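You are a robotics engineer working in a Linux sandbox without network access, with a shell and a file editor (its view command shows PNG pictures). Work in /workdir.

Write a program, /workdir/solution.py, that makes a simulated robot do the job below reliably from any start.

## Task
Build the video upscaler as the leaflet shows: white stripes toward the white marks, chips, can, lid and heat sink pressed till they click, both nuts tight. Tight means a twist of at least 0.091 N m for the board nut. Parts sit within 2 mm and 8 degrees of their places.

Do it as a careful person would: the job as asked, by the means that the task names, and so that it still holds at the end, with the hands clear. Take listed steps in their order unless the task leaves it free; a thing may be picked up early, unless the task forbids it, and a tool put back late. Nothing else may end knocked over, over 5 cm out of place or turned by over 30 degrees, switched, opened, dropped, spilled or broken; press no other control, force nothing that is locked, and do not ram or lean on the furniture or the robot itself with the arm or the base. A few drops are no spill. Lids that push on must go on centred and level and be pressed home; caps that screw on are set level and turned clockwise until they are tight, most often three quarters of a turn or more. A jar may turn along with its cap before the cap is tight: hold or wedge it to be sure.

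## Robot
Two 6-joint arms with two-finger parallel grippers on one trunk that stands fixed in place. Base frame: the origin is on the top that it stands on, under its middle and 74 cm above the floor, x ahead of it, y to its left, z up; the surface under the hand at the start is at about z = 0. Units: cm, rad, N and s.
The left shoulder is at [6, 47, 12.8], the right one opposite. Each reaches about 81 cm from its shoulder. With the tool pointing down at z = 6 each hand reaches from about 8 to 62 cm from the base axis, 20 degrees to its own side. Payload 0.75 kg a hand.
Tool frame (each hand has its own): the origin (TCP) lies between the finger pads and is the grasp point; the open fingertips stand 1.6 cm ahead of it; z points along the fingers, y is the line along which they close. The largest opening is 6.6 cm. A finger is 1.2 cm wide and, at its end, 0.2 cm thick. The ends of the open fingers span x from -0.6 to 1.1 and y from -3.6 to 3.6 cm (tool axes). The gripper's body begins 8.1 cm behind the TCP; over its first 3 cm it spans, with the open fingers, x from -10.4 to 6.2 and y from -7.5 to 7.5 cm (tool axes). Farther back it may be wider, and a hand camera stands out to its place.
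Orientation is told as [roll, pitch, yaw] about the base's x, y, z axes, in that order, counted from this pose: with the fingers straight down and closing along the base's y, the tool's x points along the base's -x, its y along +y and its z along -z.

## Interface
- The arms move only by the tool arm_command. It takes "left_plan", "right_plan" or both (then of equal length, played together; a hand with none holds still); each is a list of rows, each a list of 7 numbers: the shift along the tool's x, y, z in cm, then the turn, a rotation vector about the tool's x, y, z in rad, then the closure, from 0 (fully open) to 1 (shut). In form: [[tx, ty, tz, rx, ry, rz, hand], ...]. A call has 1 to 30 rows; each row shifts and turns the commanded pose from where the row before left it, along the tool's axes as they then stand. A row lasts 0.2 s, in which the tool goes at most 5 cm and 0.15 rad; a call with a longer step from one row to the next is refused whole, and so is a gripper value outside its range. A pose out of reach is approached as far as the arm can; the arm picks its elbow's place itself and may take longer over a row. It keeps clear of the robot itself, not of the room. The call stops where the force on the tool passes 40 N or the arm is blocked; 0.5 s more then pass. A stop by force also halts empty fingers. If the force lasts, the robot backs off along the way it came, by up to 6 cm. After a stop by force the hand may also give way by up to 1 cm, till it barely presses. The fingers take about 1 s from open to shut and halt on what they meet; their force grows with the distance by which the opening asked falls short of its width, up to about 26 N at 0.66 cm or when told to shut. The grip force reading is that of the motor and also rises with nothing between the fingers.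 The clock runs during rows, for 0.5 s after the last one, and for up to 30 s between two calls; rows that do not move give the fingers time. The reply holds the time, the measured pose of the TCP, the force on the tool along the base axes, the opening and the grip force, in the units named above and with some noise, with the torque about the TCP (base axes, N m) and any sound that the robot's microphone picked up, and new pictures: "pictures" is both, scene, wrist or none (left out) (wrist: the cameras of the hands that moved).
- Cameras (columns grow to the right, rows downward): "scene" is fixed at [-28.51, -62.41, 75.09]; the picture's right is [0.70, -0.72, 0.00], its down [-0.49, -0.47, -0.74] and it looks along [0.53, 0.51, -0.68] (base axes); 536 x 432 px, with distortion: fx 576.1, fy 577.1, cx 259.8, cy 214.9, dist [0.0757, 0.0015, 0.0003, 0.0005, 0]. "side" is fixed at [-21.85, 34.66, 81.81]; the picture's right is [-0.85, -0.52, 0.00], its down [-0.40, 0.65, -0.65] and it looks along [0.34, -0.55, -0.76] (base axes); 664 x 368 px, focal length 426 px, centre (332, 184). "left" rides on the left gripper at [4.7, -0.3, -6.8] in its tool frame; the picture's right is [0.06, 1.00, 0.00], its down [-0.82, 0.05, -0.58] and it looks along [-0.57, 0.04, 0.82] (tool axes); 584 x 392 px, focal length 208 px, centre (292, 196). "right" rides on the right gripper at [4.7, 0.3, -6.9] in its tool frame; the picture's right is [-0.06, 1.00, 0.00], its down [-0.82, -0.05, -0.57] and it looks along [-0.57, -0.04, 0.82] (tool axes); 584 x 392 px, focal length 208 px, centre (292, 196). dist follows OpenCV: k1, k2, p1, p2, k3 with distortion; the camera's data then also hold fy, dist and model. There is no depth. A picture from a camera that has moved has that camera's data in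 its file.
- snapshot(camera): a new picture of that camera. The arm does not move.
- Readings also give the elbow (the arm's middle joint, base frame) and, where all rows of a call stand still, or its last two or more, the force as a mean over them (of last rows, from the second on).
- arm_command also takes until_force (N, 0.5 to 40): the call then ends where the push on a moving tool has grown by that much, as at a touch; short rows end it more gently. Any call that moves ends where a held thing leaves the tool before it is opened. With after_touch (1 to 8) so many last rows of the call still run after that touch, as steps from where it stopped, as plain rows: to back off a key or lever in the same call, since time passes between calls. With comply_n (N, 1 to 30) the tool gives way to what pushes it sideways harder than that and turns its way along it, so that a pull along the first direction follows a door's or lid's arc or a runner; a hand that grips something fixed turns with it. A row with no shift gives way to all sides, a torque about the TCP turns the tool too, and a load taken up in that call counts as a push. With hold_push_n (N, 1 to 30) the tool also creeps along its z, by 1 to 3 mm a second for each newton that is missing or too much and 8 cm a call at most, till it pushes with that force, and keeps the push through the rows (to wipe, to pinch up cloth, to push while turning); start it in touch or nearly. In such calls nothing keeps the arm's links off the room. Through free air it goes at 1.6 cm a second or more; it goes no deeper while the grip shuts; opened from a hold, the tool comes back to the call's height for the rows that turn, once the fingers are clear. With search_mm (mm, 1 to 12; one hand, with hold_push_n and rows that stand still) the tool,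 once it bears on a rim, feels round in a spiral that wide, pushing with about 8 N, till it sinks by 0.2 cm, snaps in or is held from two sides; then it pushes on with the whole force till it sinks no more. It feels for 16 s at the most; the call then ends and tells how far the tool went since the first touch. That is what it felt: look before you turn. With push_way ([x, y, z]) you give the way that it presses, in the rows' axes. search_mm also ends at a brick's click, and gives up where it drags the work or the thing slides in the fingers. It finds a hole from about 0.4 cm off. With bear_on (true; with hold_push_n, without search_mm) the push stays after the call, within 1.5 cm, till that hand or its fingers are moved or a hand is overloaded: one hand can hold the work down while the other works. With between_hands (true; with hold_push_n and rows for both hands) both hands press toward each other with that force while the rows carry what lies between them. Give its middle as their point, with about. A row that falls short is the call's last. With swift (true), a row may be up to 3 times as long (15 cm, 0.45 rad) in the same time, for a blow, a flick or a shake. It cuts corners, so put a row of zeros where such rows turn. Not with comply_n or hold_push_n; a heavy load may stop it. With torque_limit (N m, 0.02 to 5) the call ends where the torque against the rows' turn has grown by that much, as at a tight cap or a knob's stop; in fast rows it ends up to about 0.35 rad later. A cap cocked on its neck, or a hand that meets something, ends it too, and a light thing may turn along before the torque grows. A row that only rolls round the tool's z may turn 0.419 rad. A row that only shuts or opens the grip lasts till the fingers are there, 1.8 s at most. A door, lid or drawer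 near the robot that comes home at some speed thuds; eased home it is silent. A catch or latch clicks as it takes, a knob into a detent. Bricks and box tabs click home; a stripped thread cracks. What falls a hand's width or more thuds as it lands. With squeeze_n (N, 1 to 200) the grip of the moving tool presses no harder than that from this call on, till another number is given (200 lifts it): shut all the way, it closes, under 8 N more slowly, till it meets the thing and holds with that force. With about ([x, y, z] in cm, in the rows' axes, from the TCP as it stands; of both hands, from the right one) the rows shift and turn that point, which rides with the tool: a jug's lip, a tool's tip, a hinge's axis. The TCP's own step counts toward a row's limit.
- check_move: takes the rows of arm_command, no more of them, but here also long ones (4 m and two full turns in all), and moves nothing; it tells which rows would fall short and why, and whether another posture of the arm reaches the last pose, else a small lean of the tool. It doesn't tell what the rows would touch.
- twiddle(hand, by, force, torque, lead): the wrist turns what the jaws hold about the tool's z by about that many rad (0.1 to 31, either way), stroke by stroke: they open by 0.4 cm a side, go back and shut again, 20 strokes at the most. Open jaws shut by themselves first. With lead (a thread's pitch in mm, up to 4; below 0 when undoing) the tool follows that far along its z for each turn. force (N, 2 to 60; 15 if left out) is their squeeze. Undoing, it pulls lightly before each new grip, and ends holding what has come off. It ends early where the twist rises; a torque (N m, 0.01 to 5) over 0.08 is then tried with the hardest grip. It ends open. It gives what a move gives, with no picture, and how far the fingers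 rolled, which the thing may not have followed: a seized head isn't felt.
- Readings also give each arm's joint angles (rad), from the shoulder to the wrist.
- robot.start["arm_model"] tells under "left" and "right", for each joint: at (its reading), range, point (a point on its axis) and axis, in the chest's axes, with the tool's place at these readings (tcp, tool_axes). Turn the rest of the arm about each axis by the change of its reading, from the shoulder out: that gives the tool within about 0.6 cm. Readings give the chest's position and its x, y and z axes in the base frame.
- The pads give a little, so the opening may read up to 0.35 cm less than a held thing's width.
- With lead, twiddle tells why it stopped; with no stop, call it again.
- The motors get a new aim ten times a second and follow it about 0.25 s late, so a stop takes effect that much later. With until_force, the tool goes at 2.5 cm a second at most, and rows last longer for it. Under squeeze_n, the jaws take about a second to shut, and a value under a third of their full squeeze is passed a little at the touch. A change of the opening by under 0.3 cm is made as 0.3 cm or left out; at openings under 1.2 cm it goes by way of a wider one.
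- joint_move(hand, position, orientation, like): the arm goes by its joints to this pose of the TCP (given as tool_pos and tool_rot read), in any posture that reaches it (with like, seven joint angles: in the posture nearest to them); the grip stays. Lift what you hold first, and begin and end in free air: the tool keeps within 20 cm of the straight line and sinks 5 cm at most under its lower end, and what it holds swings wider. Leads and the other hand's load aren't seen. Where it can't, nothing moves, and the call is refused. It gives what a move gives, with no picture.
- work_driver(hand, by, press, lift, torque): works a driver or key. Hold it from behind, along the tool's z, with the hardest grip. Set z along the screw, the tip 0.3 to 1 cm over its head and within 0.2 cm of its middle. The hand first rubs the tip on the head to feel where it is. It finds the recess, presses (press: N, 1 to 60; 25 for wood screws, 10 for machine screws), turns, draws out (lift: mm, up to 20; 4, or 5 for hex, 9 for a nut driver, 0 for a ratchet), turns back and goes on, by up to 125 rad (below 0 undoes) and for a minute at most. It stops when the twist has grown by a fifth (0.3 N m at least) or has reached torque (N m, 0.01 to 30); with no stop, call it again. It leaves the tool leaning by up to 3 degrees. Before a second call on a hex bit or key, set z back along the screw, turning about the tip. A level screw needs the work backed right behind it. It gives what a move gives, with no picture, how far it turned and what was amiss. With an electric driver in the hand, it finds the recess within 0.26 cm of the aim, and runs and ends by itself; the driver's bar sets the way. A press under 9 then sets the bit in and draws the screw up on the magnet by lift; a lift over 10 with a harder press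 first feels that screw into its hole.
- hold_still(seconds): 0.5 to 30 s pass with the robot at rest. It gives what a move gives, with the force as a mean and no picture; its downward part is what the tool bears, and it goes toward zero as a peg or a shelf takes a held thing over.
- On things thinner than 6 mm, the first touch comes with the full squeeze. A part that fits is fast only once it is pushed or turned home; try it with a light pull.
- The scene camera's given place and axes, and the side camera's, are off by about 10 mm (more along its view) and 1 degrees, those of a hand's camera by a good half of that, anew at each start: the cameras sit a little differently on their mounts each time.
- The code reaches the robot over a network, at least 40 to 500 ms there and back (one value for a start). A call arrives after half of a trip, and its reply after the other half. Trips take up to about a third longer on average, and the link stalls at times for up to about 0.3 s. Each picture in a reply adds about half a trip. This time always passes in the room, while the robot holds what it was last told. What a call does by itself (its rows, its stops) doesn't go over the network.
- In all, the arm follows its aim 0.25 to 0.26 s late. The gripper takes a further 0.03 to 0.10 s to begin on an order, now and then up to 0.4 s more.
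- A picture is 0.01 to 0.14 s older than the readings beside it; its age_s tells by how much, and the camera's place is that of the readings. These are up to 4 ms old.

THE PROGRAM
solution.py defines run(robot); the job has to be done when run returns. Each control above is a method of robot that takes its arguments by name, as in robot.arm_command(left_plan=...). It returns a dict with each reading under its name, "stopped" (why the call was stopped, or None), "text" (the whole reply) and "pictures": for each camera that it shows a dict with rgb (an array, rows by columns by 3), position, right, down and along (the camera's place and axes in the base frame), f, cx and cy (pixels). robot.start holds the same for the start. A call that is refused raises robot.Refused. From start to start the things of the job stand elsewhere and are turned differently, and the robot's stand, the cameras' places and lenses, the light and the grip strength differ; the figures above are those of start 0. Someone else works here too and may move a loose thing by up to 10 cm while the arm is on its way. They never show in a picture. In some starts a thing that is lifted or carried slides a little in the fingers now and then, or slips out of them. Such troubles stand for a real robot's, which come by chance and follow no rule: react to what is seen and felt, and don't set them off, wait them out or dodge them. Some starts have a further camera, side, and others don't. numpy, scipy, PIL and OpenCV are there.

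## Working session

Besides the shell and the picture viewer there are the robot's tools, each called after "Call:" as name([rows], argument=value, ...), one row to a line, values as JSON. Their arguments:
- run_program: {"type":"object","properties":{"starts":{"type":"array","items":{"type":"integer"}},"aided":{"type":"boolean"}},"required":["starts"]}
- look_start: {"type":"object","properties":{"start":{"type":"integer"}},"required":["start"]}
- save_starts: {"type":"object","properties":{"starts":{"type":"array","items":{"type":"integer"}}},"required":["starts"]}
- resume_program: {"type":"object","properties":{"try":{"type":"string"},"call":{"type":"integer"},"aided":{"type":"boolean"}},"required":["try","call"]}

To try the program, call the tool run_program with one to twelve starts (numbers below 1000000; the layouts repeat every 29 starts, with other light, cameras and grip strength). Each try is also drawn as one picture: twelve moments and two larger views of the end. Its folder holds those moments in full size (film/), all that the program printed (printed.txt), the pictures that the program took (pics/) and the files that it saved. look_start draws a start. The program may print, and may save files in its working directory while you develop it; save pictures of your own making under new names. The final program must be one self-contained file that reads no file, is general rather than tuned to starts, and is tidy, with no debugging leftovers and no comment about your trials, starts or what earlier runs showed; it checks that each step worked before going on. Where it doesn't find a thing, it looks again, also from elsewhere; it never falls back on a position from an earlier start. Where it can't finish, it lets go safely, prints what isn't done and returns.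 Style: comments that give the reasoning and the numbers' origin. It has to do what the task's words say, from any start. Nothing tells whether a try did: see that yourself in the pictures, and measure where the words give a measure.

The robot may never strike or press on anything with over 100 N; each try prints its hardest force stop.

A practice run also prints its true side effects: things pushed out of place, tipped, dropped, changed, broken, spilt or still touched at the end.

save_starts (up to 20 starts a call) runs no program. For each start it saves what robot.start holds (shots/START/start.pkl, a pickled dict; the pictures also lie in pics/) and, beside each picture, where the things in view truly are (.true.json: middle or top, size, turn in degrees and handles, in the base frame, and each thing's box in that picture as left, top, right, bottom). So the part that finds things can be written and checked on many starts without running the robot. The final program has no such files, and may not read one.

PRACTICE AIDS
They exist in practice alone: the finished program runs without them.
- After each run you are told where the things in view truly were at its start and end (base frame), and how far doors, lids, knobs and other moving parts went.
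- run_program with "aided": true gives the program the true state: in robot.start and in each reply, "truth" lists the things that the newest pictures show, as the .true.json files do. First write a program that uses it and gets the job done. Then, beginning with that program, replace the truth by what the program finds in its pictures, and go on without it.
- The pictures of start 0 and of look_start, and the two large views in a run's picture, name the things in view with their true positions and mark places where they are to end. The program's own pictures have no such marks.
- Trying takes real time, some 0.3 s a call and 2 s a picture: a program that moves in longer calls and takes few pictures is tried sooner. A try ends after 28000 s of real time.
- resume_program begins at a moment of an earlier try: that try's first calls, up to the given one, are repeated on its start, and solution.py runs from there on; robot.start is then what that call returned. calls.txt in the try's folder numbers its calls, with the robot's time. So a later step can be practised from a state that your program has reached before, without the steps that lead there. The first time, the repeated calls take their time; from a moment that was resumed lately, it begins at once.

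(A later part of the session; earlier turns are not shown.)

Call:
run_program(starts=[100,101,103,104,105,106,107,108,110,111,114,116], aided=true)

```text
start 100: the program ran to its end; ended at 159 s after 106 calls; force stops 0; side effects: none; picture: runs/024_start100/film.png
truly, at the start (base frame, cm): upscaler board middle [15.5, -0.2, 1.7], turned -85.0 degrees; output board middle [9.9, -30.8, 1.1], turned -102.0 degrees; long scaler chip middle [20.9, -21.7, 1.2], turned -102.0 degrees; frame store chip middle [16.6, -19.7, 1.2], turned -102.0 degrees; frame store chip middle [12.1, -18.8, 1.2], turned -102.0 degrees; clock can middle [7.9, -17.7, 1.3], turned -102.0 degrees; shield lid middle [7.4, -23.8, 0.8], turned -102.0 degrees; heat sink middle [12.9, -24.9, 1.5], turned -102.0 degrees; board nut middle [19.7, -28.6, 1.0], turned -102.0 degrees; board nut middle [18.7, -33.6, 1.0], turned -102.0 degrees; chip tray middle [13.5, -25.2, 0.7], turned -102.0 degrees
truly, at the end (base frame, cm): upscaler board middle [15.5, -0.2, 1.7], turned -85.0 degrees; output board middle [9.9, -30.8, 1.1], turned -102.0 degrees; long scaler chip middle [19.0, 5.1, 1.9], turned -85.0 degrees; frame store chip middle [16.6, -19.7, 1.2], turned -102.0 degrees; frame store chip middle [12.1, -18.8, 1.2], turned -102.0 degrees; clock can middle [7.9, -17.7, 1.3], turned -102.0 degrees; shield lid middle [7.4, -23.8, 0.8], turned -102.0 degrees; heat sink middle [12.9, -24.9, 1.5], turned -102.0 degrees; board nut middle [19.7, -28.6, 1.0], turned -102.0 degrees; board nut middle [18.7, -33.6, 1.0], turned -102.0 degrees; chip tray middle [13.4, -25.2, 0.7], turned -102.0 degrees; leaflet middle [40.8, -4.5, 13.3], turned -85.0 degrees

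start 101: the program ran to its end; ended at 1227 s after 1018 calls; force stops 0; side effects: none; picture: runs/024_start101/film.png
truly, at the start (base frame, cm): upscaler board middle [18.9, 3.2, 1.7], turned -101.0 degrees; output board middle [10.0, -31.7, 1.1], turned -98.0 degrees; long scaler chip middle [20.6, -21.9, 1.2], turned -98.0 degrees; frame store chip middle [16.1, -20.2, 1.2], turned -98.0 degrees; frame store chip middle [11.6, -19.6, 1.2], turned -98.0 degrees; clock can middle [7.3, -18.8, 1.3], turned -98.0 degrees; shield lid middle [7.2, -24.8, 0.8], turned -98.0 degrees; heat sink middle [12.7, -25.6, 1.5], turned -98.0 degrees; board nut middle [19.8, -28.8, 1.0], turned -98.0 degrees; board nut middle [19.0, -34.0, 1.0], turned -98.0 degrees; chip tray middle [13.3, -25.9, 0.7], turned -98.0 degrees; leaflet middle [39.5, -2.6, 13.3], turned -89.0 degrees
truly, at the end (base frame, cm): upscaler board middle [19.0, 2.8, 1.7], turned -100.0 degrees; output board middle [17.9, -3.8, 2.9], turned -100.0 degrees; long scaler chip middle [23.8, 7.0, 1.9], turned -100.0 degrees; frame store chip middle [20.1, 8.9, 1.9], turned -100.0 degrees; frame store chip middle [16.2, 9.6, 1.9], turned -100.0 degrees; clock can middle [15.0, 3.9, 2.0], turned -100.0 degrees; shield lid middle [18.9, 3.0, 1.8], turned -100.0 degrees; heat sink middle [22.9, 0.7, 2.9], turned -100.0 degrees; board nut middle [22.2, -4.7, 3.0], turned -102.0 degrees; board nut middle [13.5, -3.1, 3.0], turned -105.0 degrees; chip tray middle [13.4, -25.9, 0.7], turned -98.0 degrees; leaflet middle [39.5, -2.6, 13.3], turned -89.0 degrees

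start 103: the program ran to its end; ended at 207 s after 112 calls; force stops 0; side effects: none; picture: runs/024_start103/film.png
truly, at the start (base frame, cm): upscaler board middle [16.3, 0.2, 1.7], turned -79.0 degrees; output board middle [8.5, -31.8, 1.1], turned -89.0 degrees; long scaler chip middle [17.4, -20.5, 1.2], turned -89.0 degrees; frame store chip middle [12.7, -19.5, 1.2], turned -89.0 degrees; frame store chip middle [8.1, -19.6, 1.2], turned -89.0 degrees; clock can middle [3.7, -19.4, 1.3], turned -89.0 degrees; shield lid middle [4.6, -25.4, 0.8], turned -89.0 degrees; heat sink middle [10.2, -25.4, 1.5], turned -89.0 degrees; board nut middle [17.6, -27.5, 1.0], turned -89.0 degrees; board nut middle [17.7, -32.7, 1.0], turned -89.0 degrees; chip tray middle [10.8, -25.5, 0.7], turned -89.0 degrees; leaflet middle [41.4, -1.2, 13.3], turned -95.0 degrees
truly, at the end (base frame, cm): upscaler board middle [16.4, 0.2, 1.7], turned -79.0 degrees; output board middle [8.5, -31.8, 1.1], turned -89.0 degrees; long scaler chip middle [19.3, 5.8, 1.9], turned -79.0 degrees; frame store chip middle [12.7, -19.5, 1.2], turned -89.0 degrees; frame store chip middle [8.1, -19.6, 1.2], turned -89.0 degrees; clock can middle [3.7, -19.4, 1.3], turned -89.0 degrees; shield lid middle [4.6, -25.4, 0.8], turned -89.0 degrees; heat sink middle [10.2, -25.4, 1.5], turned -89.0 degrees; board nut middle [17.6, -27.5, 1.0], turned -89.0 degrees; board nut middle [17.7, -32.7, 1.0], turned -89.0 degrees; chip tray middle [10.8, -25.5, 0.7], turned -89.0 degrees; leaflet middle [41.4, -1.2, 13.3], turned -95.0 degrees

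start 104: the program ran to its end; ended at 1232 s after 879 calls; force stops 0; side effects: none; picture: runs/024_start104/film.png
truly, at the start (base frame, cm): upscaler board middle [18.1, 4.2, 1.7], turned -83.0 degrees; output board middle [11.1, -31.1, 1.1], turned -103.0 degrees; long scaler chip middle [22.4, -22.2, 1.2], turned -103.0 degrees; frame store chip middle [18.1, -20.2, 1.2], turned -103.0 degrees; frame store chip middle [13.6, -19.2, 1.2], turned -103.0 degrees; clock can middle [9.4, -18.0, 1.3], turned -103.0 degrees; shield lid middle [8.8, -24.0, 0.8], turned -103.0 degrees; heat sink middle [14.3, -25.3, 1.5], turned -103.0 degrees; board nut middle [21.0, -29.1, 1.0], turned -103.0 degrees; board nut middle [19.9, -34.2, 1.0], turned -103.0 degrees; chip tray middle [14.8, -25.6, 0.7], turned -103.0 degrees; leaflet middle [40.8, -2.6, 13.3], turned -93.0 degrees
truly, at the end (base frame, cm): upscaler board middle [18.5, 4.1, 1.7], turned -81.0 degrees; output board middle [19.6, -2.5, 2.9], turned -81.0 degrees; long scaler chip middle [21.7, 9.7, 1.9], turned -81.0 degrees; frame store chip middle [17.6, 10.3, 1.9], turned -81.0 degrees; frame store chip middle [13.6, 9.6, 1.9], turned -81.0 degrees; clock can middle [14.3, 3.9, 2.0], turned -81.0 degrees; shield lid middle [18.3, 4.3, 1.8], turned -81.0 degrees; heat sink middle [22.9, 3.4, 2.9], turned -81.0 degrees; board nut middle [15.3, -3.3, 3.0], turned -81.0 degrees; board nut middle [24.0, -1.9, 3.0], turned -84.0 degrees; chip tray middle [14.8, -25.6, 0.7], turned -103.0 degrees; leaflet middle [40.8, -2.6, 13.3], turned -93.0 degrees

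start 105: the program ran to its end; ended at 1112 s after 973 calls; force stops 0; side effects: none; picture: runs/024_start105/film.png
truly, at the start (base frame, cm): upscaler board middle [16.1, 4.7, 1.7], turned -102.0 degrees; output board middle [11.0, -30.3, 1.1], turned -89.0 degrees; long scaler chip middle [19.7, -18.9, 1.2], turned -89.0 degrees; frame store chip middle [15.1, -18.0, 1.2], turned -89.0 degrees; frame store chip middle [10.5, -18.1, 1.2], turned -89.0 degrees; clock can middle [6.1, -18.0, 1.3], turned -89.0 degrees; shield lid middle [7.1, -24.0, 0.8], turned -89.0 degrees; heat sink middle [12.7, -23.9, 1.5], turned -89.0 degrees; board nut middle [20.1, -25.9, 1.0], turned -89.0 degrees; board nut middle [20.2, -31.1, 1.0], turned -89.0 degrees; chip tray middle [13.3, -24.0, 0.7], turned -89.0 degrees; leaflet middle [42.6, -4.0, 13.3], turned -90.0 degrees
truly, at the end (base frame, cm): upscaler board middle [16.4, 4.7, 1.7], turned -101.0 degrees; output board middle [15.2, -2.0, 2.9], turned -101.0 degrees; long scaler chip middle [21.2, 8.9, 1.9], turned -100.0 degrees; frame store chip middle [17.5, 10.8, 1.9], turned -101.0 degrees; frame store chip middle [13.6, 11.5, 1.9], turned -101.0 degrees; clock can middle [12.3, 5.9, 2.0], turned -100.0 degrees; shield lid middle [16.2, 4.9, 1.8], turned -101.0 degrees; heat sink middle [20.3, 2.6, 2.9], turned -101.0 degrees; board nut middle [19.5, -2.8, 3.0], turned -127.0 degrees; board nut middle [10.8, -1.2, 3.0], turned -117.0 degrees; chip tray middle [13.3, -24.0, 0.7], turned -89.0 degrees; leaflet middle [42.6, -4.0, 13.3], turned -90.0 degrees

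start 106: the program ran to its end; ended at 1148 s after 1026 calls; force stops 0; side effects: none; picture: runs/024_start106/film.png
truly, at the start (base frame, cm): upscaler board middle [18.9, 4.7, 1.7], turned -99.0 degrees; output board middle [11.5, -31.5, 1.1], turned -94.0 degrees; long scaler chip middle [21.3, -20.9, 1.2], turned -94.0 degrees; frame store chip middle [16.8, -19.6, 1.2], turned -94.0 degrees; frame store chip middle [12.2, -19.3, 1.2], turned -94.0 degrees; clock can middle [7.8, -18.8, 1.3], turned -94.0 degrees; shield lid middle [8.2, -24.8, 0.8], turned -94.0 degrees; heat sink middle [13.8, -25.2, 1.5], turned -94.0 degrees; board nut middle [21.0, -27.9, 1.0], turned -94.0 degrees; board nut middle [20.6, -33.1, 1.0], turned -94.0 degrees; chip tray middle [14.4, -25.4, 0.7], turned -94.0 degrees
truly, at the end (base frame, cm): upscaler board middle [19.0, 4.5, 1.7], turned -98.0 degrees; output board middle [18.0, -2.2, 2.9], turned -98.0 degrees; long scaler chip middle [23.7, 8.9, 1.9], turned -98.0 degrees; frame store chip middle [19.9, 10.6, 1.9], turned -98.0 degrees; frame store chip middle [15.9, 11.2, 1.9], turned -98.0 degrees; clock can middle [14.9, 5.5, 2.0], turned -97.0 degrees; shield lid middle [18.8, 4.7, 1.8], turned -98.0 degrees; heat sink middle [22.9, 2.5, 2.9], turned -98.0 degrees; board nut middle [13.7, -1.6, 3.0], turned -94.0 degrees; board nut middle [22.4, -2.9, 3.0], turned -106.0 degrees; chip tray middle [14.4, -25.4, 0.7], turned -94.0 degrees; leaflet middle [40.2, -4.2, 13.3], turned -85.0 degrees

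start 107: the program ran to its end; ended at 165 s after 112 calls; force stops 0; side effects: none; picture: runs/024_start107/film.png
truly, at the start (base frame, cm): upscaler board middle [17.1, -1.5, 1.7], turned -87.0 degrees; output board middle [8.9, -31.4, 1.1], turned -90.0 degrees; long scaler chip middle [17.9, -20.2, 1.2], turned -90.0 degrees; frame store chip middle [13.3, -19.2, 1.2], turned -90.0 degrees; frame store chip middle [8.7, -19.2, 1.2], turned -90.0 degrees; clock can middle [4.3, -19.0, 1.3], turned -90.0 degrees; shield lid middle [5.1, -25.0, 0.8], turned -90.0 degrees; heat sink middle [10.7, -25.0, 1.5], turned -90.0 degrees; board nut middle [18.1, -27.2, 1.0], turned -90.0 degrees; board nut middle [18.1, -32.4, 1.0], turned -90.0 degrees; chip tray middle [11.3, -25.2, 0.7], turned -90.0 degrees
truly, at the end (base frame, cm): upscaler board middle [17.1, -1.5, 1.7], turned -87.0 degrees; output board middle [8.9, -31.4, 1.1], turned -90.0 degrees; long scaler chip middle [20.9, 3.7, 1.9], turned -88.0 degrees; frame store chip middle [13.3, -19.2, 1.2], turned -90.0 degrees; frame store chip middle [8.7, -19.2, 1.2], turned -90.0 degrees; clock can middle [4.3, -19.0, 1.3], turned -90.0 degrees; shield lid middle [5.1, -25.0, 0.8], turned -90.0 degrees; heat sink middle [10.7, -25.0, 1.5], turned -90.0 degrees; board nut middle [18.1, -27.2, 1.0], turned -90.0 degrees; board nut middle [18.1, -32.4, 1.0], turned -90.0 degrees; chip tray middle [11.3, -25.2, 0.7], turned -90.0 degrees; leaflet middle [42.7, 1.9, 13.3], turned -90.0 degrees

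start 108: the program ran to its end; ended at 1023 s after 744 calls; force stops 0; side effects: none; picture: runs/024_start108/film.png
truly, at the start (base frame, cm): upscaler board middle [16.8, -0.1, 1.7], turned -95.0 degrees; output board middle [10.4, -30.8, 1.1], turned -97.0 degrees; long scaler chip middle [20.7, -20.8, 1.2], turned -97.0 degrees; frame store chip middle [16.2, -19.2, 1.2], turned -97.0 degrees; frame store chip middle [11.7, -18.6, 1.2], turned -97.0 degrees; clock can middle [7.3, -17.9, 1.3], turned -97.0 degrees; shield lid middle [7.4, -23.9, 0.8], turned -97.0 degrees; heat sink middle [12.9, -24.6, 1.5], turned -97.0 degrees; board nut middle [20.0, -27.7, 1.0], turned -97.0 degrees; board nut middle [19.4, -32.9, 1.0], turned -97.0 degrees; chip tray middle [13.5, -24.9, 0.7], turned -97.0 degrees
truly, at the end (base frame, cm): upscaler board middle [16.7, -0.1, 1.7], turned -95.0 degrees; output board middle [16.0, -6.9, 2.9], turned -96.0 degrees; long scaler chip middle [21.1, 4.5, 1.9], turned -95.0 degrees; frame store chip middle [17.2, 6.1, 1.9], turned -95.0 degrees; frame store chip middle [13.2, 6.4, 1.9], turned -95.0 degrees; clock can middle [12.5, 0.7, 2.0], turned -95.0 degrees; shield lid middle [16.5, 0.1, 1.8], turned -95.0 degrees; heat sink middle [20.7, -1.9, 2.9], turned -95.0 degrees; board nut middle [20.4, -7.3, 3.0], turned -122.0 degrees; board nut middle [11.7, -6.5, 3.0], turned -110.0 degrees; chip tray middle [13.5, -24.9, 0.7], turned -97.0 degrees; leaflet middle [40.6, 0.9, 13.3], turned -86.0 degrees

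start 110: the program ran to its end; ended at 1270 s after 770 calls; force stops 0; side effects: none; picture: runs/024_start110/film.png
truly, at the start (base frame, cm): upscaler board middle [18.9, 0.3, 1.7], turned -87.0 degrees; output board middle [10.3, -30.6, 1.1], turned -94.0 degrees; long scaler chip middle [20.1, -20.0, 1.2], turned -94.0 degrees; frame store chip middle [15.6, -18.7, 1.2], turned -94.0 degrees; frame store chip middle [11.0, -18.4, 1.2], turned -94.0 degrees; clock can middle [6.6, -17.9, 1.3], turned -94.0 degrees; shield lid middle [7.0, -23.9, 0.8], turned -94.0 degrees; heat sink middle [12.6, -24.3, 1.5], turned -94.0 degrees; board nut middle [19.8, -27.0, 1.0], turned -94.0 degrees; board nut middle [19.4, -32.2, 1.0], turned -94.0 degrees; chip tray middle [13.2, -24.6, 0.7], turned -94.0 degrees; leaflet middle [39.2, -1.7, 13.3], turned -95.0 degrees
truly, at the end (base frame, cm): upscaler board middle [18.8, 0.3, 1.7], turned -88.0 degrees; output board middle [19.0, -6.5, 2.9], turned -89.0 degrees; long scaler chip middle [22.6, 5.4, 1.9], turned -88.0 degrees; frame store chip middle [18.5, 6.5, 1.9], turned -88.0 degrees; frame store chip middle [14.5, 6.3, 1.9], turned -88.0 degrees; clock can middle [14.6, 0.5, 2.0], turned -88.0 degrees; shield lid middle [18.6, 0.5, 1.8], turned -88.0 degrees; heat sink middle [23.0, -1.0, 2.9], turned -87.0 degrees; board nut middle [23.4, -6.4, 3.0], turned -93.0 degrees; board nut middle [14.6, -6.7, 3.0], turned -92.0 degrees; chip tray middle [13.2, -24.5, 0.7], turned -94.0 degrees; leaflet middle [39.2, -1.7, 13.3], turned -95.0 degrees

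start 111: the program ran to its end; ended at 1296 s after 878 calls; force stops 0; side effects: none; picture: runs/024_start111/film.png
truly, at the start (base frame, cm): upscaler board middle [18.5, 1.4, 1.7], turned -126.0 degrees; output board middle [9.0, -30.9, 1.1], turned -88.0 degrees; long scaler chip middle [17.6, -19.4, 1.2], turned -88.0 degrees; frame store chip middle [13.0, -18.5, 1.2], turned -88.0 degrees; frame store chip middle [8.4, -18.7, 1.2], turned -88.0 degrees; clock can middle [4.0, -18.6, 1.3], turned -88.0 degrees; shield lid middle [5.0, -24.6, 0.8], turned -88.0 degrees; heat sink middle [10.6, -24.4, 1.5], turned -88.0 degrees; board nut middle [18.1, -26.4, 1.0], turned -88.0 degrees; board nut middle [18.2, -31.6, 1.0], turned -88.0 degrees; chip tray middle [11.2, -24.6, 0.7], turned -88.0 degrees; leaflet middle [42.5, -5.5, 13.3], turned -93.0 degrees
truly, at the end (base frame, cm): upscaler board middle [18.6, 1.1, 1.7], turned -127.0 degrees; output board middle [14.6, -4.3, 2.9], turned -127.0 degrees; long scaler chip middle [24.8, 2.7, 1.9], turned -127.0 degrees; frame store chip middle [22.3, 6.1, 1.9], turned -127.0 degrees; frame store chip middle [19.1, 8.4, 1.9], turned -127.0 degrees; clock can middle [15.5, 3.9, 2.0], turned -127.0 degrees; shield lid middle [18.6, 1.4, 1.8], turned -127.0 degrees; heat sink middle [21.1, -2.6, 2.9], turned -127.0 degrees; board nut middle [11.0, -1.8, 3.0], turned -149.0 degrees; board nut middle [18.1, -7.0, 3.0], turned -141.0 degrees; chip tray middle [11.3, -24.8, 0.7], turned -89.0 degrees; leaflet middle [42.5, -5.5, 13.3], turned -93.0 degrees

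start 114: the program ran to its end; ended at 1063 s after 819 calls; force stops 0; side effects: none; picture: runs/024_start114/film.png
truly, at the start (base frame, cm): upscaler board middle [13.7, 7.4, 1.7], turned -85.0 degrees; output board middle [6.1, -27.8, 1.1], turned -84.0 degrees; long scaler chip middle [13.9, -15.8, 1.2], turned -84.0 degrees; frame store chip middle [9.2, -15.2, 1.2], turned -84.0 degrees; frame store chip middle [4.7, -15.7, 1.2], turned -84.0 degrees; clock can middle [0.3, -16.0, 1.3], turned -84.0 degrees; shield lid middle [1.7, -21.8, 0.8], turned -84.0 degrees; heat sink middle [7.2, -21.3, 1.5], turned -84.0 degrees; board nut middle [14.8, -22.7, 1.0], turned -84.0 degrees; board nut middle [15.4, -27.9, 1.0], turned -84.0 degrees; chip tray middle [7.9, -21.4, 0.7], turned -84.0 degrees
truly, at the end (base frame, cm): upscaler board middle [14.0, 6.9, 1.7], turned -81.0 degrees; output board middle [15.1, 0.2, 2.9], turned -82.0 degrees; long scaler chip middle [17.2, 12.4, 1.9], turned -81.0 degrees; frame store chip middle [13.1, 13.0, 1.9], turned -81.0 degrees; frame store chip middle [9.1, 12.4, 1.9], turned -81.0 degrees; clock can middle [9.8, 6.7, 2.0], turned -82.0 degrees; shield lid middle [13.8, 7.1, 1.8], turned -81.0 degrees; heat sink middle [18.3, 6.1, 2.9], turned -81.0 degrees; board nut middle [19.3, 0.8, 3.0], turned -87.0 degrees; board nut middle [10.6, -0.5, 3.0], turned -87.0 degrees; chip tray middle [7.9, -21.4, 0.7], turned -84.0 degrees; leaflet middle [36.5, 4.4, 13.3], turned -96.0 degrees

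start 116: the program ran to its end; ended at 1437 s after 1296 calls; force stops 0; side effects: none; picture: runs/024_start116/film.png
truly, at the start (base frame, cm): upscaler board middle [17.9, 5.4, 1.7], turned -117.0 degrees; output board middle [7.8, -30.8, 1.1], turned -103.0 degrees; long scaler chip middle [19.2, -22.0, 1.2], turned -103.0 degrees; frame store chip middle [15.0, -20.0, 1.2], turned -103.0 degrees; frame store chip middle [10.5, -18.9, 1.2], turned -103.0 degrees; clock can middle [6.3, -17.7, 1.3], turned -103.0 degrees; shield lid middle [5.6, -23.7, 0.8], turned -103.0 degrees; heat sink middle [11.1, -25.0, 1.5], turned -103.0 degrees; board nut middle [17.8, -28.9, 1.0], turned -103.0 degrees; board nut middle [16.6, -33.9, 1.0], turned -103.0 degrees; chip tray middle [11.6, -25.4, 0.7], turned -103.0 degrees; leaflet middle [40.8, -3.0, 13.3], turned -91.0 degrees
truly, at the end (base frame, cm): upscaler board middle [18.3, 5.5, 1.7], turned -116.0 degrees; output board middle [15.4, -0.5, 2.9], turned -116.0 degrees; long scaler chip middle [24.1, 8.3, 1.9], turned -116.0 degrees; frame store chip middle [17.4, 12.8, 1.9], turned -115.0 degrees; frame store chip middle [21.0, 11.1, 1.9], turned -116.0 degrees; clock can middle [14.7, 7.7, 2.0], turned -116.0 degrees; shield lid middle [18.2, 5.8, 1.8], turned -116.0 degrees; heat sink middle [21.5, 2.4, 2.9], turned -116.0 degrees; board nut middle [19.3, -2.5, 3.0], turned -115.0 degrees; board nut middle [11.4, 1.3, 3.0], turned -34.0 degrees; chip tray middle [11.6, -25.1, 0.7], turned -103.0 degrees; leaflet middle [40.8, -3.0, 13.3], turned -91.0 degrees
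```

```bash
cd /workdir; cat > dev/s.sh <<'EOF'
# short view of a run's dbg
for r in "$@"; do echo "#### $r"; grep -E '^(==|Trouble|Stopped|Not done|All parts|END|survey|cramped|  TRUTH|  SHORT|  nut h|Traceback|.*Error)|EXTRA.*(thud|crack)' runs/$r/dbg.txt | cut -c1-200 | awk '/^==/{printf "%s(%d) ",substr($2,1,2),$NF;next}/nut h/{printf "[h %s t %s] ",$3,$4;next}/^survey/{printf "survey %s %s %s\n",$2,$3,$4;next}/^All/{printf "OK ";next}{print}'; done
EOF
sh dev/s.sh $(ls runs | grep ^024)
```

```text
#### 024_start100
survey 7 0.21 0.63
lo(30) fr(105)   SHORT [ 13.49  -28.337   6.75 ] [-0.58  -2.975  0.076 -0.003  0.002  0.26 ]
Trouble: the hand does not get where it should
  TRUTH 117.4 [('upscal', [15.5, -0.2, 1.7], -85.0, 0), ('frame ', [16.6, -19.7, 1.2], -102.0, 0), ('frame ', [12.1, -18.8, 1.2], -102.0, 0)]
  SHORT [ 15.315 -22.959  11.6  ] [-1.78  -1.988  0.199  0.009  0.001  0.255]
Trouble: the hand does not get where it should
  TRUTH 128.0 [('upscal', [15.5, -0.2, 1.7], -85.0, 0), ('frame ', [16.6, -19.7, 1.2], -102.0, 0), ('frame ', [12.1, -18.8, 1.2], -102.0, 0)]
  SHORT [ 19.316 -19.371  11.6  ] [-2.51  -1.076  0.026  0.001  0.006  0.257]
Trouble: the hand does not get where it should
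  TRUTH 135.1 [('upscal', [15.5, -0.2, 1.7], -85.0, 0), ('frame ', [16.6, -19.7, 1.2], -102.0, 0), ('frame ', [12.1, -18.8, 1.2], -102.0, 0)]
  SHORT [ 24.74  -17.786  11.6  ] [-2.89   0.388 -0.133  0.     0.011  0.264]
Trouble: the hand does not get where it should
  TRUTH 142.2 [('upscal', [15.5, -0.2, 1.7], -85.0, 0), ('frame ', [16.6, -19.7, 1.2], -102.0, 0), ('frame ', [12.1, -18.8, 1.2], -102.0, 0)]
  SHORT [ 30.336 -19.304  11.6  ] [-2.412  1.804 -0.273  0.001  0.013  0.26 ]
Trouble: the hand does not get where it should
  TRUTH 148.8 [('upscal', [15.5, -0.2, 1.7], -85.0, 0), ('frame ', [16.6, -19.7, 1.2], -102.0, 0), ('frame ', [12.1, -18.8, 1.2], -102.0, 0)]
  SHORT [ 34.501 -23.456  11.6  ] [-1.236  2.665 -0.356 -0.001  0.012  0.26 ]
Trouble: the hand does not get where it should
  TRUTH 155.3 [('upscal', [15.5, -0.2, 1.7], -85.0, 0), ('frame ', [16.6, -19.7, 1.2], -102.0, 0), ('frame ', [12.1, -18.8, 1.2], -102.0, 0)]
Stopped: 6 tries have failed
  SHORT [ 18.  -25.   19.6] [-1.171 -1.827  0.152  0.002  0.005  0.257]
Not done: frame store chip, frame store chip, clock can, shield lid, heat sink, output board, board nut, board nut
END 158.8
#### 024_start101
survey 7 0.13 0.66
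lo(30) cramped 3.423192677561808 0.0 9.094947e-14 [-0.5 -3.5  0. ]
fr(144) fr(208) cl(274) sh(402) he(473) ou(554) bo(602) [h board t nut]   TRUTH 629.2 [('upscal', [18.4, 0.0, 1.7], -100.0, 0), ('board ', [19.8, -28.8, 1.0], -98.0, 0), ('board ', [21.5, -7.6, 4.9], -94.0, 0)]
[h 0.04 t 0.16] bo(892) [h 0.05 t 0.15] OK END 1227.3
#### 024_start103
survey 7 0.22 0.65
lo(34) fr(134)   SHORT [14.  -7.  14.6] [ 2.357 17.099  0.099 -0.002  0.012 -2.993]
Trouble: the hand does not get where it should
  TRUTH 156.4 [('upscal', [16.4, 0.2, 1.7], -79.0, 0), ('frame ', [12.7, -19.5, 1.2], -89.0, 0), ('frame ', [8.1, -19.6, 1.2], -89.0, 0)]
  SHORT [16.517 -7.653 11.6  ] [ 7.414 15.142 -0.357  0.002  0.053 -2.945]
Trouble: the hand does not get where it should
  TRUTH 171.5 [('upscal', [16.4, 0.2, 1.7], -79.0, 0), ('frame ', [12.7, -19.5, 1.2], -89.0, 0), ('frame ', [8.1, -19.6, 1.2], -89.0, 0)]
  SHORT [  8.964 -22.821  11.6  ] [ 0.096  0.367  3.791  0.02  -0.003 -0.016]
Trouble: the hand does not get where it should
  TRUTH 183.4 [('upscal', [16.4, 0.2, 1.7], -79.0, 0), ('frame ', [12.7, -19.5, 1.2], -89.0, 0), ('frame ', [8.1, -19.6, 1.2], -89.0, 0)]
  SHORT [  8.892 -23.589  11.6  ] [ 0.03   0.361  3.769  0.025 -0.003 -0.013]
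Trouble: the hand does not get where it should
  TRUTH 190.2 [('upscal', [16.4, 0.2, 1.7], -79.0, 0), ('frame ', [12.7, -19.5, 1.2], -89.0, 0), ('frame ', [8.1, -19.6, 1.2], -89.0, 0)]
  SHORT [  8.838 -24.472  11.6  ] [-0.01   0.321  3.791  0.025 -0.005 -0.017]
Trouble: the hand does not get where it should
  TRUTH 197.0 [('upscal', [16.4, 0.2, 1.7], -79.0, 0), ('frame ', [12.7, -19.5, 1.2], -89.0, 0), ('frame ', [8.1, -19.6, 1.2], -89.0, 0)]
  SHORT [  8.792 -25.273  11.6  ] [-0.051  0.312  3.713  0.025 -0.004 -0.016]
Trouble: the hand does not get where it should
  TRUTH 203.8 [('upscal', [16.4, 0.2, 1.7], -79.0, 0), ('frame ', [12.7, -19.5, 1.2], -89.0, 0), ('frame ', [8.1, -19.6, 1.2], -89.0, 0)]
Stopped: 6 tries have failed
  SHORT [ 18.  -25.   19.6] [ 0.169  0.319  3.815  0.025 -0.005 -0.014]
Stopped: the hand does not get where it should
Not done: frame store chip, frame store chip, clock can, shield lid, heat sink, output board, board nut, board nut
END 207.0
#### 024_start104
survey 7 0.13 0.68
lo(33) cramped 3.349437824650778 0.0 0.0 [ 0.  -3.5  0. ]
fr(159) fr(246) cl(327) sh(402) he(482) ou(580) bo(638) [h -0.11 t 0.15] bo(966) [h -0.08 t 0.143] OK END 1231.8
#### 024_start105
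survey 7 0.17 0.77
lo(29) cramped 6.474717444357557 0.0 0.0 [ 1.5 -4.5  0. ]
fr(138) fr(203) cl(297) sh(369) he(441) ou(527) bo(576) [h 0.02 t 0.208] bo(871) [h 0.01 t 0.2] OK END 1112.4
#### 024_start106
survey 7 0.18 0.7
lo(29) cramped 4.2625659631861765 0.0 9.094947e-15 [ 0.  -4.5  0. ]
fr(144) fr(212) cl(274) sh(339) he(402) ou(480) bo(525) [h -0.02 t 0.145] bo(860) [h board t nut]   TRUTH 885.0 [('upscal', [18.8, 0.4, 1.7], -99.0, 0), ('board ', [13.4, -6.0, 4.5], -98.0, 2), ('board ', [22.1, -7.0, 3.0], -106.0, 0)]
[h 0.03 t 0.148] OK END 1147.8
#### 024_start107
survey 7 0.15 0.7
lo(28) fr(101)   SHORT [ 10.417 -28.631   6.75 ] [-0.577 -2.426 -0.072 -0.004  0.006  0.223]
  SHORT [ 10.728 -25.571   5.15 ] [-0.92  -1.741 -0.233  0.006  0.009  0.291]
  SHORT [14.  -7.  14.6] [-5.766 -0.109  0.551  0.022  0.002  0.282]
Trouble: the hand does not get where it should
  TRUTH 126.7 [('upscal', [17.1, -1.5, 1.7], -87.0, 0), ('frame ', [13.3, -19.2, 1.2], -90.0, 0), ('frame ', [8.7, -19.2, 1.2], -90.0, 0)]
  SHORT [25.496 -8.335 11.6  ] [-5.014  3.017  0.276  0.022  0.005  0.285]
Trouble: the hand does not get where it should
  TRUTH 133.6 [('upscal', [17.1, -1.5, 1.7], -87.0, 0), ('frame ', [13.3, -19.2, 1.2], -90.0, 0), ('frame ', [8.7, -19.2, 1.2], -90.0, 0)]
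  SHORT [ 34.554 -15.58   11.6  ] [-2.837  5.583  0.339  0.024  0.002  0.289]
Trouble: the hand does not get where it should
  TRUTH 140.5 [('upscal', [17.1, -1.5, 1.7], -87.0, 0), ('frame ', [13.3, -19.2, 1.2], -90.0, 0), ('frame ', [8.7, -19.2, 1.2], -90.0, 0)]
  SHORT [ 38.466 -26.997  11.6  ] [ 0.722  6.014 -0.058  0.028  0.005  0.283]
Trouble: the hand does not get where it should
  TRUTH 147.4 [('upscal', [17.1, -1.5, 1.7], -87.0, 0), ('frame ', [13.3, -19.2, 1.2], -90.0, 0), ('frame ', [8.7, -19.2, 1.2], -90.0, 0)]
  SHORT [ 35.499 -38.591  11.6  ] [ 3.679  4.849 -0.589  0.03   0.006  0.28 ]
Trouble: the hand does not get where it should
  TRUTH 154.2 [('upscal', [17.1, -1.5, 1.7], -87.0, 0), ('frame ', [13.3, -19.2, 1.2], -90.0, 0), ('frame ', [8.7, -19.2, 1.2], -90.0, 0)]
  SHORT [ 26.963 -47.01   11.6  ] [ 5.684  2.214 -0.83   0.031  0.009  0.292]
Trouble: the hand does not get where it should
  TRUTH 161.2 [('upscal', [17.1, -1.5, 1.7], -87.0, 0), ('frame ', [13.3, -19.2, 1.2], -90.0, 0), ('frame ', [8.7, -19.2, 1.2], -90.0, 0)]
Stopped: 6 tries have failed
  SHORT [ 18.  -25.   19.6] [-0.888  0.345 -0.121  0.02   0.008  0.285]
Not done: frame store chip, frame store chip, clock can, shield lid, heat sink, output board, board nut, board nut
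END 165.2
#### 024_start108
survey 7 0.16 0.66
lo(31) fr(111) fr(184) cl(259) sh(331) he(401)   SHORT [20.794 -2.343  7.343] [ 0.44   0.344  0.619  0.006  0.001 -0.002]
ou(482) bo(531) [h -0.04 t 0.198] bo(772) [h -0.04 t 0.163] OK END 1023.0
#### 024_start110
survey 7 0.16 0.69
lo(37) fr(137) fr(231) cl(326) sh(420) he(517) ou(640) bo(712) [h 0.07 t 0.147] bo(987) [h 0.07 t 0.148] OK END 1269.8
#### 024_start111
survey 7 0.16 0.66
lo(34) cramped 4.465747401205171 0.014302219964939411 2.5 [ 1.5 -3.   0. ]
Trouble: the long scaler chip has slid in the fingers
  TRUTH 125.5 [('upscal', [19.7, -1.4, 1.7], -121.0, 0), ('long s', [25.7, 0.4, 3.2], -121.0, 2)]
fr(253) fr(334) cl(418) sh(499) he(582) ou(682) bo(743) [h 0.01 t 0.143] bo(1002) [h 0.02 t 0.162] OK END 1295.5
#### 024_start114
survey 7 0.25 0.62
lo(30) cramped 9.829475435239901 1.2574630284031798 1.0 [ 3.5 -6.   0. ]
fr(154) fr(221) cl(293) sh(375) he(443) ou(534) bo(603) [h 0.04 t 0.162] bo(818) [h 0.02 t 0.157] OK END 1063.2
#### 024_start116
survey 7 0.2 0.62
lo(28) cramped 5.923219517038902 0.0 2.728484e-14 [-0.5 -6.   0. ]
fr(127) fr(187) cl(251) Trouble: the clock can is not in its seat
  TRUTH 398.6 [('upscal', [17.3, -0.1, 1.7], -115.0, 0), ('clock ', [13.7, 2.4, 2.2], -115.0, 12)]
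Trouble: the clock can does not enter its seat
  TRUTH 560.2 [('upscal', [17.3, 0.0, 1.7], -115.0, 0), ('clock ', [13.8, 2.6, 3.3], -115.0, 12)]
  SHORT [  8.176 -14.328   6.9  ] [-1.949 -1.033 -0.264  0.004  0.006  0.199]
  SHORT [  7.497 -17.783   5.3  ] [-1.091 -1.299 -0.309  0.007  0.001  0.204]
Trouble: the hand is held off its way
  TRUTH 619.3 [('upscal', [17.3, 0.0, 1.7], -115.0, 0), ('clock ', [6.2, -17.4, 1.3], -104.0, 0)]
  SHORT [  9.78  -15.491  11.6  ] [-1.441 -0.848 -0.198  0.01   0.002  0.203]
  SHORT [  8.239 -14.316   6.9  ] [-1.951 -0.927 -0.21   0.006  0.004  0.201]
  SHORT [  7.481 -17.786   5.3  ] [-1.191 -1.534 -0.172  0.004  0.006  0.202]
Trouble: the hand is held off its way
  TRUTH 661.8 [('upscal', [17.3, 0.0, 1.7], -115.0, 0), ('clock ', [6.2, -17.4, 1.3], -104.0, 0)]
  SHORT [  9.679 -15.231  11.6  ] [-1.372 -0.844  0.082  0.01   0.004  0.207]
sh(739) he(806) ou(882) bo(927) [h 0.08 t 0.147] bo(1137) [h 0.15 t 0.162] OK END 1436.6
```

```bash
cd /workdir; for r in 100 103 107; do echo "## $r"; sed -n '/== frame/,/Trouble/p' runs/024_start$r/dbg.txt | cut -c1-200; done; echo; sed -n '/== clock/,/== shield/p' runs/024_start116/dbg.txt | sed -E 's/^(  down [0-9]+) .*(.{95})$/\1 \2/' | grep -v "  board" | cut -c1-190 | head -60
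```

```text
## 100
== frame store chip 105.9
 cand frame store chip 0.79 [ 14.2 -25.2] 77 | 0.78 [ 13.4 -18.9] -102 | 0.77 [ 14.2 -24.3] -102 | 0.75 [ 13.4 -18.8] -102 | 0.74 [ 14.  -25.6] 77
  SHORT [ 13.49  -28.337   6.75 ] [-0.58  -2.975  0.076 -0.003  0.002  0.26 ]
Trouble: the hand does not get where it should
## 103
== frame store chip 134.8
 cand frame store chip 0.80 [ 11.3 -25. ] -93 | 0.77 [ 11.4 -24.7] -84 | 0.76 [ 13.9 -19.6] -93 | 0.75 [ 14.  -19.6] -93 | 0.74 [  9.4 -19.6] -93
 recog 0.84 76 0.80 [ 11.342 -25.56    1.55 ] 90.0
 recog 0.82 76 0.78 [ 11.346 -26.065   1.55 ] 89.9
 recog 0.84 78 0.82 [ 11.355 -25.496   2.466] 89.5
  SHORT [14.  -7.  14.6] [ 2.357 17.099  0.099 -0.002  0.012 -2.993]
Trouble: the hand does not get where it should
## 107
== frame store chip 101.4
 cand frame store chip 0.80 [ 10.6 -25.4] 85 | 0.78 [ 13.4 -19.4] -93 | 0.78 [  8.8 -19.4] -93 | 0.77 [  8.9 -19.4] -93 | 0.76 [ 13.4 -19.4] -93
  SHORT [ 10.417 -28.631   6.75 ] [-0.577 -2.426 -0.072 -0.004  0.006  0.223]
 recog 0.80 108 0.78 [ 10.726 -25.871   1.55 ] 89.6
  SHORT [ 10.728 -25.571   5.15 ] [-0.92  -1.741 -0.233  0.006  0.009  0.291]
 recog 0.62 52 0.58 [ 10.859 -24.507   1.55 ] -92.4
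 recog 0.51 55 0.52 [  9.775 -28.11   -5.719] 68.9
  SHORT [14.  -7.  14.6] [-5.766 -0.109  0.551  0.022  0.002  0.282]
Trouble: the hand does not get where it should

== clock can 251.8
 cand clock can 0.79 [  7.6 -17.8] -102 | 0.69 [  7.9 -16.3] 77 | 0.68 [  6.4 -14.9] -93 | 0.68 [  2.6 -32.8] -7 | 0.67 [  7.6 -17.7] -102
 recog 0.80 -86 0.75 [  7.638 -17.759   1.7  ] -104.5
 recog 0.81 -98 0.84 [  7.676 -17.71    1.7  ] -104.5
 recog 0.80 -92 0.84 [  7.647 -17.787   1.864] -104.5
  down 9 (14 0 75|2) (8 3 71|3) (7 3 67|3) (4 0 60|2) (-9 1 40|2) (-8 -8 22|1) (-7 -4 4|2) [-7.  1. -0.]
 pick z 1.86 closing [ 0.031 -0.082  0.002] held [-0.063  0.035  0.089  0.003 -0.003 -0.   ] 0.77 1.15
  in hand [ 0.001 -0.003 -0.   ] 0.77 1.15
  down 12 7 57|2) (-2 2 40|2) (-2 1 36|2) (0 1 30|1) (0 1 28|5) (-1 1 27|8) (-1 1 27|10) [-12.  -3.  -2.]
  in hand [ 0.001 -0.003 -0.   ] 0.78 1.15
  down 21 (-1 2 56|2) (-3 -9 37|2) (-4 -7 28|4) (-4 -7 27|8) (-5 -6 26|10) (-5 -6 26|11) [-20.   3.  -2.]
  in hand [-0.001 -0.004 -0.   ] 0.78 1.15
  down 21 2) (4 -5 55|3) (-8 -5 37|2) (-6 -3 31|4) (-5 -2 31|8) (-5 -2 29|10) (-6 -1 29|11) [-7. -8. -2.]
  in hand [-0.002 -0.003 -0.   ] 0.78 1.15
  down 21 -5 61|2) (3 -7 45|2) (4 -9 27|3) (3 -9 26|7) (3 -9 26|9) (2 -9 26|9) (2 -8 25|12) [-7. -3. -3.]
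  in hand [-0.    -0.004 -0.   ] 0.78 1.15
  down 20 (-2 -6 52|2) (-4 -8 32|1) (-4 -8 31|3) (-5 -7 30|4) (-4 -4 29|7) (-2 -1 27|10) [-11.  -2.  -4.]
  in hand [-0.    -0.004 -0.   ] 0.78 1.15
  down 21 1|4) (2 10 50|8) (2 10 50|9) (0 16 44|11) (2 11 31|11) (3 9 22|10) (3 8 19|12) [-14.  -4.  -0.]
  down 10 ) (10 4 54|2) (4 4 50|2) (2 4 37|2) (2 3 32|2) (2 2 28|6) (2 2 27|10) (2 4 26|13) [-4.  6.  1.]
Trouble: the clock can is not in its seat
  TRUTH 398.6 [('upscal', [17.3, -0.1, 1.7], -115.0, 0), ('clock ', [13.7, 2.4, 2.2], -115.0, 12)]
  reset [ 0.    -0.01   0.01  -0.    -0.     0.002] None
 cand clock can 
 cand clock can 0.83 [15.4  2.2] -119 | 0.77 [ 16.1 -20.7] 77 | 0.76 [15.3  2. ] 60 | 0.73 [  2.  -32.2] 77 | 0.73 [ 20.5 -20.9] -102
 recog 0.85 -81 0.85 [15.366  2.094  2.6  ] -118.9
 recog 0.86 -98 0.71 [15.399  2.145  2.6  ] -119.2
 recog 0.87 -98 0.73 [15.346  2.061  2.77 ] -119.5
  down 12  69|0) (-1 -8 62|1) (-2 -1 55|1) (-2 3 38|2) (-3 5 23|2) (-5 15 20|1) (-1 10 3|1) [ 1.  1. -1.]
 pick z 2.77 closing [ 0.016 -0.014  0.003] held [ 0.006  0.031  0.2    0.001  0.001 -0.001] 0.64 1.15
  in hand [ 0.002  0.002 -0.   ] 0.66 1.15
  down 22 3 1 51|2) (-3 -5 46|5) (-3 -4 42|11) (-3 -4 42|11) (-3 -4 42|12) (-2 -2 37|14) [-18.   2.   5.]
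  in hand [ 0.009 -0.004 -0.   ] 0.64 1.15
  down 21 |1) (0 1 64|2) (-2 -9 49|3) (-3 -7 47|4) (-3 -6 45|4) (-3 -6 37|11) (-3 -6 37|13) [-9. -2. -2.]
  in hand [ 0.007 -0.002 -0.   ] 0.66 1.15
  down 20 ) (-7 -4 71|2) (-9 -4 45|2) (-9 -5 44|4) (-7 -3 36|9) (-7 -3 36|11) (-7 -2 36|13) [-3. -2. -0.]
  in hand [ 0.007 -0.    -0.001] 0.66 1.15
  down 20 4|3) (-3 -13 66|1) (1 -12 43|3) (1 -11 43|3) (0 -9 36|7) (0 -8 36|9) (0 -8 35|12) [ 4. -3. -4.]
  in hand [ 0.011 -0.002 -0.001] 0.69 1.15
  down 20 |2) (0 -2 47|2) (0 -2 46|1) (-1 0 45|5) (-3 2 36|10) (-3 2 36|12) (-4 3 33|13) [-20.  -5.  -2.]
  in hand [ 0.013 -0.004 -0.001] 0.7 1.15
  down 20 59|1) (-2 5 46|2) (-1 4 43|7) (-1 4 43|10) (-2 4 41|11) (-1 1 37|12) (-1 1 36|12) [-2. -3.  1.]
Trouble: the clock can does not enter its seat
  TRUTH 560.2 [('upscal', [17.3, 0.0, 1.7], -115.0, 0), ('clock ', [13.8, 2.6, 3.3], -115.0, 12)]
  down 17  (-1 -1 51|2) (-2 5 35|3) (-4 15 23|3) (0 1 7|1) (0 1 4|3) (0 1 2|12) (-2 2 2|16) [-6. -5. -3.]
  reset [ 0.001  0.009  0.009 -0.     0.001 -0.   ] None
 cand clock can 
 cand clock can 0.78 [ 16.1 -20.6] 77 | 0.75 [  7.5 -17.5] -102 | 0.70 [  2.6 -32.7] -16 | 0.70 [ 16.2 -20. ] -102 | 0.69 [ 11.9 -18.7] -102
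 recog 0.70 -0 0.84 [ 16.162 -20.066   1.7  ] -108.2
  SHORT [  8.176 -14.328   6.9  ] [-1.949 -1.033 -0.264  0.004  0.006  0.199]
 recog 0.77 -84 0.75 [  7.577 -17.494   1.7  ] -105.6
  SHORT [  7.497 -17.783   5.3  ] [-1.091 -1.299 -0.309  0.007  0.001  0.204]
 recog 0.80 -95 0.84 [  7.575 -17.485   1.7  ] -105.5
 recog 0.80 -95 0.84 [  7.572 -17.491   1.721] -105.5
Trouble: the hand is held off its way
  TRUTH 619.3 [('upscal', [17.3, 0.0, 1.7], -115.0, 0), ('clock ', [6.2, -17.4, 1.3], -104.0, 0)]
  SHORT [  9.78  -15.491  11.6  ] [-1.441 -0.848 -0.198  0.01   0.002  0.203]
  reset [-1.306 -0.731 -0.302  0.003  0.003  0.197] None
 cand clock can 
 cand clock can 0.76 [ 16.1 -20.6] 77 | 0.74 [  7.6 -17.4] -102 | 0.71 [ 11.9 -18.6] -102 | 0.70 [  7.5 -17.5] -102 | 0.70 [  7.9 -16.1] 77
```

```bash
cd /workdir; for r in 101 106; do echo "## $r"; grep -B7 -A14 "^Trouble" runs/024_start$r/dbg.txt | sed -E 's/^(  down [0-9]+) .*(.{95})$/\1 \2/' | cut -c1-190; done;  echo "## 111"; grep -B5 -A12 "^Trouble" runs/024_start111/dbg.txt | sed -E 's/^(  down [0-9]+) .*(.{95})$/\1 \2/' | cut -c1-190
```

```text
## 101
 recog 0.87 -78 0.81 [ 19.341 -33.523   1.6  ] -90.0
 recog 0.87 -28 0.65 [ 19.347 -33.496   1.6  ] -90.0
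 recog 0.87 -28 0.66 [ 19.345 -33.53    1.677] -90.0
  down 12 (2 -3 60|2) (1 -3 49|3) (2 -2 37|3) (-4 1 27|2) (-4 1 25|3) (-1 7 8|2) (3 1 -9|2) [-0.  1.  0.]
 pick z 1.68 closing [ 0.057 -0.01  -0.001] held [ 0.001 -0.014  0.171  0.001  0.001  0.   ] 0.3 1.39
  board 17 [ 0.03   0.013  0.004 -0.002 -0.001  0.001]
  in hand [-0.096  0.006  0.   ] 0.23 1.39
Trouble: the board nut has slid in the fingers
  TRUTH 629.2 [('upscal', [18.4, 0.0, 1.7], -100.0, 0), ('board ', [19.8, -28.8, 1.0], -98.0, 0), ('board ', [21.5, -7.6, 4.9], -94.0, 0)]
  down 17  -6 55|2) (0 3 36|2) (1 12 27|2) (-6 6 16|2) (-4 -4 7|1) (-2 0 -1|7) (-1 1 -1|18) [ 5.  2. -5.]
  reset [ 0.01  0.    0.01  0.   -0.    0.  ] None
 cand board nut 
 cand board nut 0.88 [ 20.  -28.3] 0 | 0.86 [ 19.4 -33.3] 0 | 0.86 [ 20.  -28.3] 0
 recog 0.88 -60 0.81 [ 20.014 -28.361   1.6  ] -90.0
 recog 0.89 -27 0.65 [ 20.032 -28.311   1.6  ] -90.0
 recog 0.89 -28 0.65 [ 20.03  -28.374   1.745] -90.0
  down 11  (1 6 73|1) (1 5 72|2) (1 -2 48|2) (2 -1 36|3) (0 -3 17|2) (1 -4 13|2) (1 0 -8|3) [ 2. -0.  5.]
 pick z 1.74 closing [-0.104  0.046 -0.005] held [-0.14   0.013  0.143 -0.004  0.001 -0.   ] 0.43 1.39
  board 15 [-0.007 -0.037  0.023 -0.001 -0.     0.   ]
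  in hand [ 0.06  -0.019  0.   ] 0.23 1.39
  down 13 109|1) (-2 7 92|2) (-4 0 79|2) (1 -1 58|6) (1 -2 58|11) (0 -3 58|12) (0 -2 58|14) [-2.  2.  2.]
   EXTRA 838.9 None stopped in row 6 (right hand): the torque grew by the amount asked; the commanded pose is now the measured one
## 106
 recog 0.91 -58 0.88 [ 20.449 -28.06    1.6  ] -90.0
 recog 0.91 -38 0.68 [ 20.453 -28.075   1.6  ] -90.0
 recog 0.91 -38 0.68 [ 20.453 -28.056   1.561] -90.0
  down 11 -1 -1 77|3) (1 -2 65|2) (-1 -2 51|2) (0 -5 40|2) (4 0 19|2) (3 3 10|3) (2 5 -3|2) [-3.  1. -1.]
 pick z 1.56 closing [-0.029  0.051  0.002] held [ 0.004 -0.001  0.078 -0.003 -0.004  0.   ] 0.47 1.38
  board 15 [-0.008 -0.002 -0.003 -0.003  0.001  0.   ]
  in hand [0.147 0.005 0.   ] 0.32 1.38
Trouble: the board nut has slid in the fingers
  TRUTH 885.0 [('upscal', [18.8, 0.4, 1.7], -99.0, 0), ('board ', [13.4, -6.0, 4.5], -98.0, 2), ('board ', [22.1, -7.0, 3.0], -106.0, 0)]
  down 16 4 74|2) (0 0 53|3) (-1 5 43|2) (-4 6 33|2) (-2 -2 22|1) (-3 1 19|10) (-2 2 18|15) [-3.  4. -3.]
  reset [ 0.    0.01  0.   -0.   -0.    0.  ] None
 cand board nut 
 cand board nut 0.90 [ 20.5 -27.9] 0 | 0.87 [ 20.5 -27.7] 0
 recog 0.93 -43 0.85 [ 20.616 -27.833   1.6  ] -90.0
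 recog 0.92 -39 0.66 [ 20.639 -27.849   1.6  ] -90.0
 recog 0.92 -39 0.66 [ 20.64  -27.823   1.549] -90.0
  down 11  74|2) (1 -3 63|4) (1 -2 55|4) (-2 5 33|2) (-1 -4 23|2) (-2 -2 12|2) (-1 -1 -2|3) [ 1. -2. -2.]
 pick z 1.55 closing [-0.026 -0.01   0.002] held [-0.068  0.018  0.074 -0.    -0.001  0.   ] 0.47 1.38
  board 13 [-0.011 -0.    -0.019 -0.003  0.002 -0.   ]
  in hand [ 0.06  -0.012  0.   ] 0.28 1.38
  down 14 4 9 95|2) (3 3 82|2) (3 5 74|2) (3 -2 62|1) (5 -1 53|7) (5 -1 53|11) (5 -1 53|15) [-9. -1.  1.]
   EXTRA 1083.1 None stopped in row 6 (right hand): the torque grew by the amount asked; the commanded pose is now the measured one
## 111
 recog 0.91 142 0.84 [ 17.648 -19.      1.522] -87.3
  down 11  69|1) (-3 -6 59|2) (-6 0 44|1) (-6 1 38|2) (-2 7 23|2) (-1 16 17|2) (-2 12 -1|2) [ 6. -1. -4.]
 pick z 1.52 closing [0.04  0.073 0.002] held [ 0.059  0.039  0.085 -0.     0.008 -0.004] 0.87 1.49
  board 17 [-0.005 -0.013  0.005 -0.     0.    -0.001]
  in hand [0.101 0.    0.001] 0.64 1.44
Trouble: the long scaler chip has slid in the fingers
  TRUTH 125.5 [('upscal', [19.7, -1.4, 1.7], -121.0, 0), ('long s', [25.7, 0.4, 3.2], -121.0, 2)]
  down 17  -2 55|1) (-1 5 42|3) (-1 10 33|2) (-1 7 24|3) (-1 1 14|5) (0 3 11|7) (0 4 10|14) [-4.  3.  4.]
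  reset [ 0.042  0.03   0.002  0.004 -0.002 -0.002] None
 cand long scaler chip 
 cand long scaler chip 0.90 [ 17.7 -19. ] -84 | 0.88 [ 17.7 -19.1] -84 | 0.87 [ 17.7 -19. ] -84 | 0.63 [  6.4 -32. ] 0 | 0.62 [ 12.3 -29.5] -179
 recog 0.90 194 0.79 [ 17.737 -19.007   1.55 ] -87.3
 recog 0.90 150 0.84 [ 17.746 -18.971   1.55 ] -87.3
 recog 0.91 149 0.85 [ 17.751 -19.044   1.663] -87.3
  down 10  (6 13 75|2) (8 15 68|2) (7 -1 48|2) (6 0 35|2) (5 1 23|2) (-3 1 13|2) (-6 2 5|2) [-9.  1.  9.]
 pick z 1.66 closing [ 0.04  -0.024 -0.01 ] held [ 0.037  0.041  0.052  0.001 -0.006 -0.001] 0.89 1.42
  board 20 [ 0.031 -0.004  0.027 -0.    -0.001 -0.   ]
  in hand [ 0.002 -0.005 -0.001] 0.62 1.42
```

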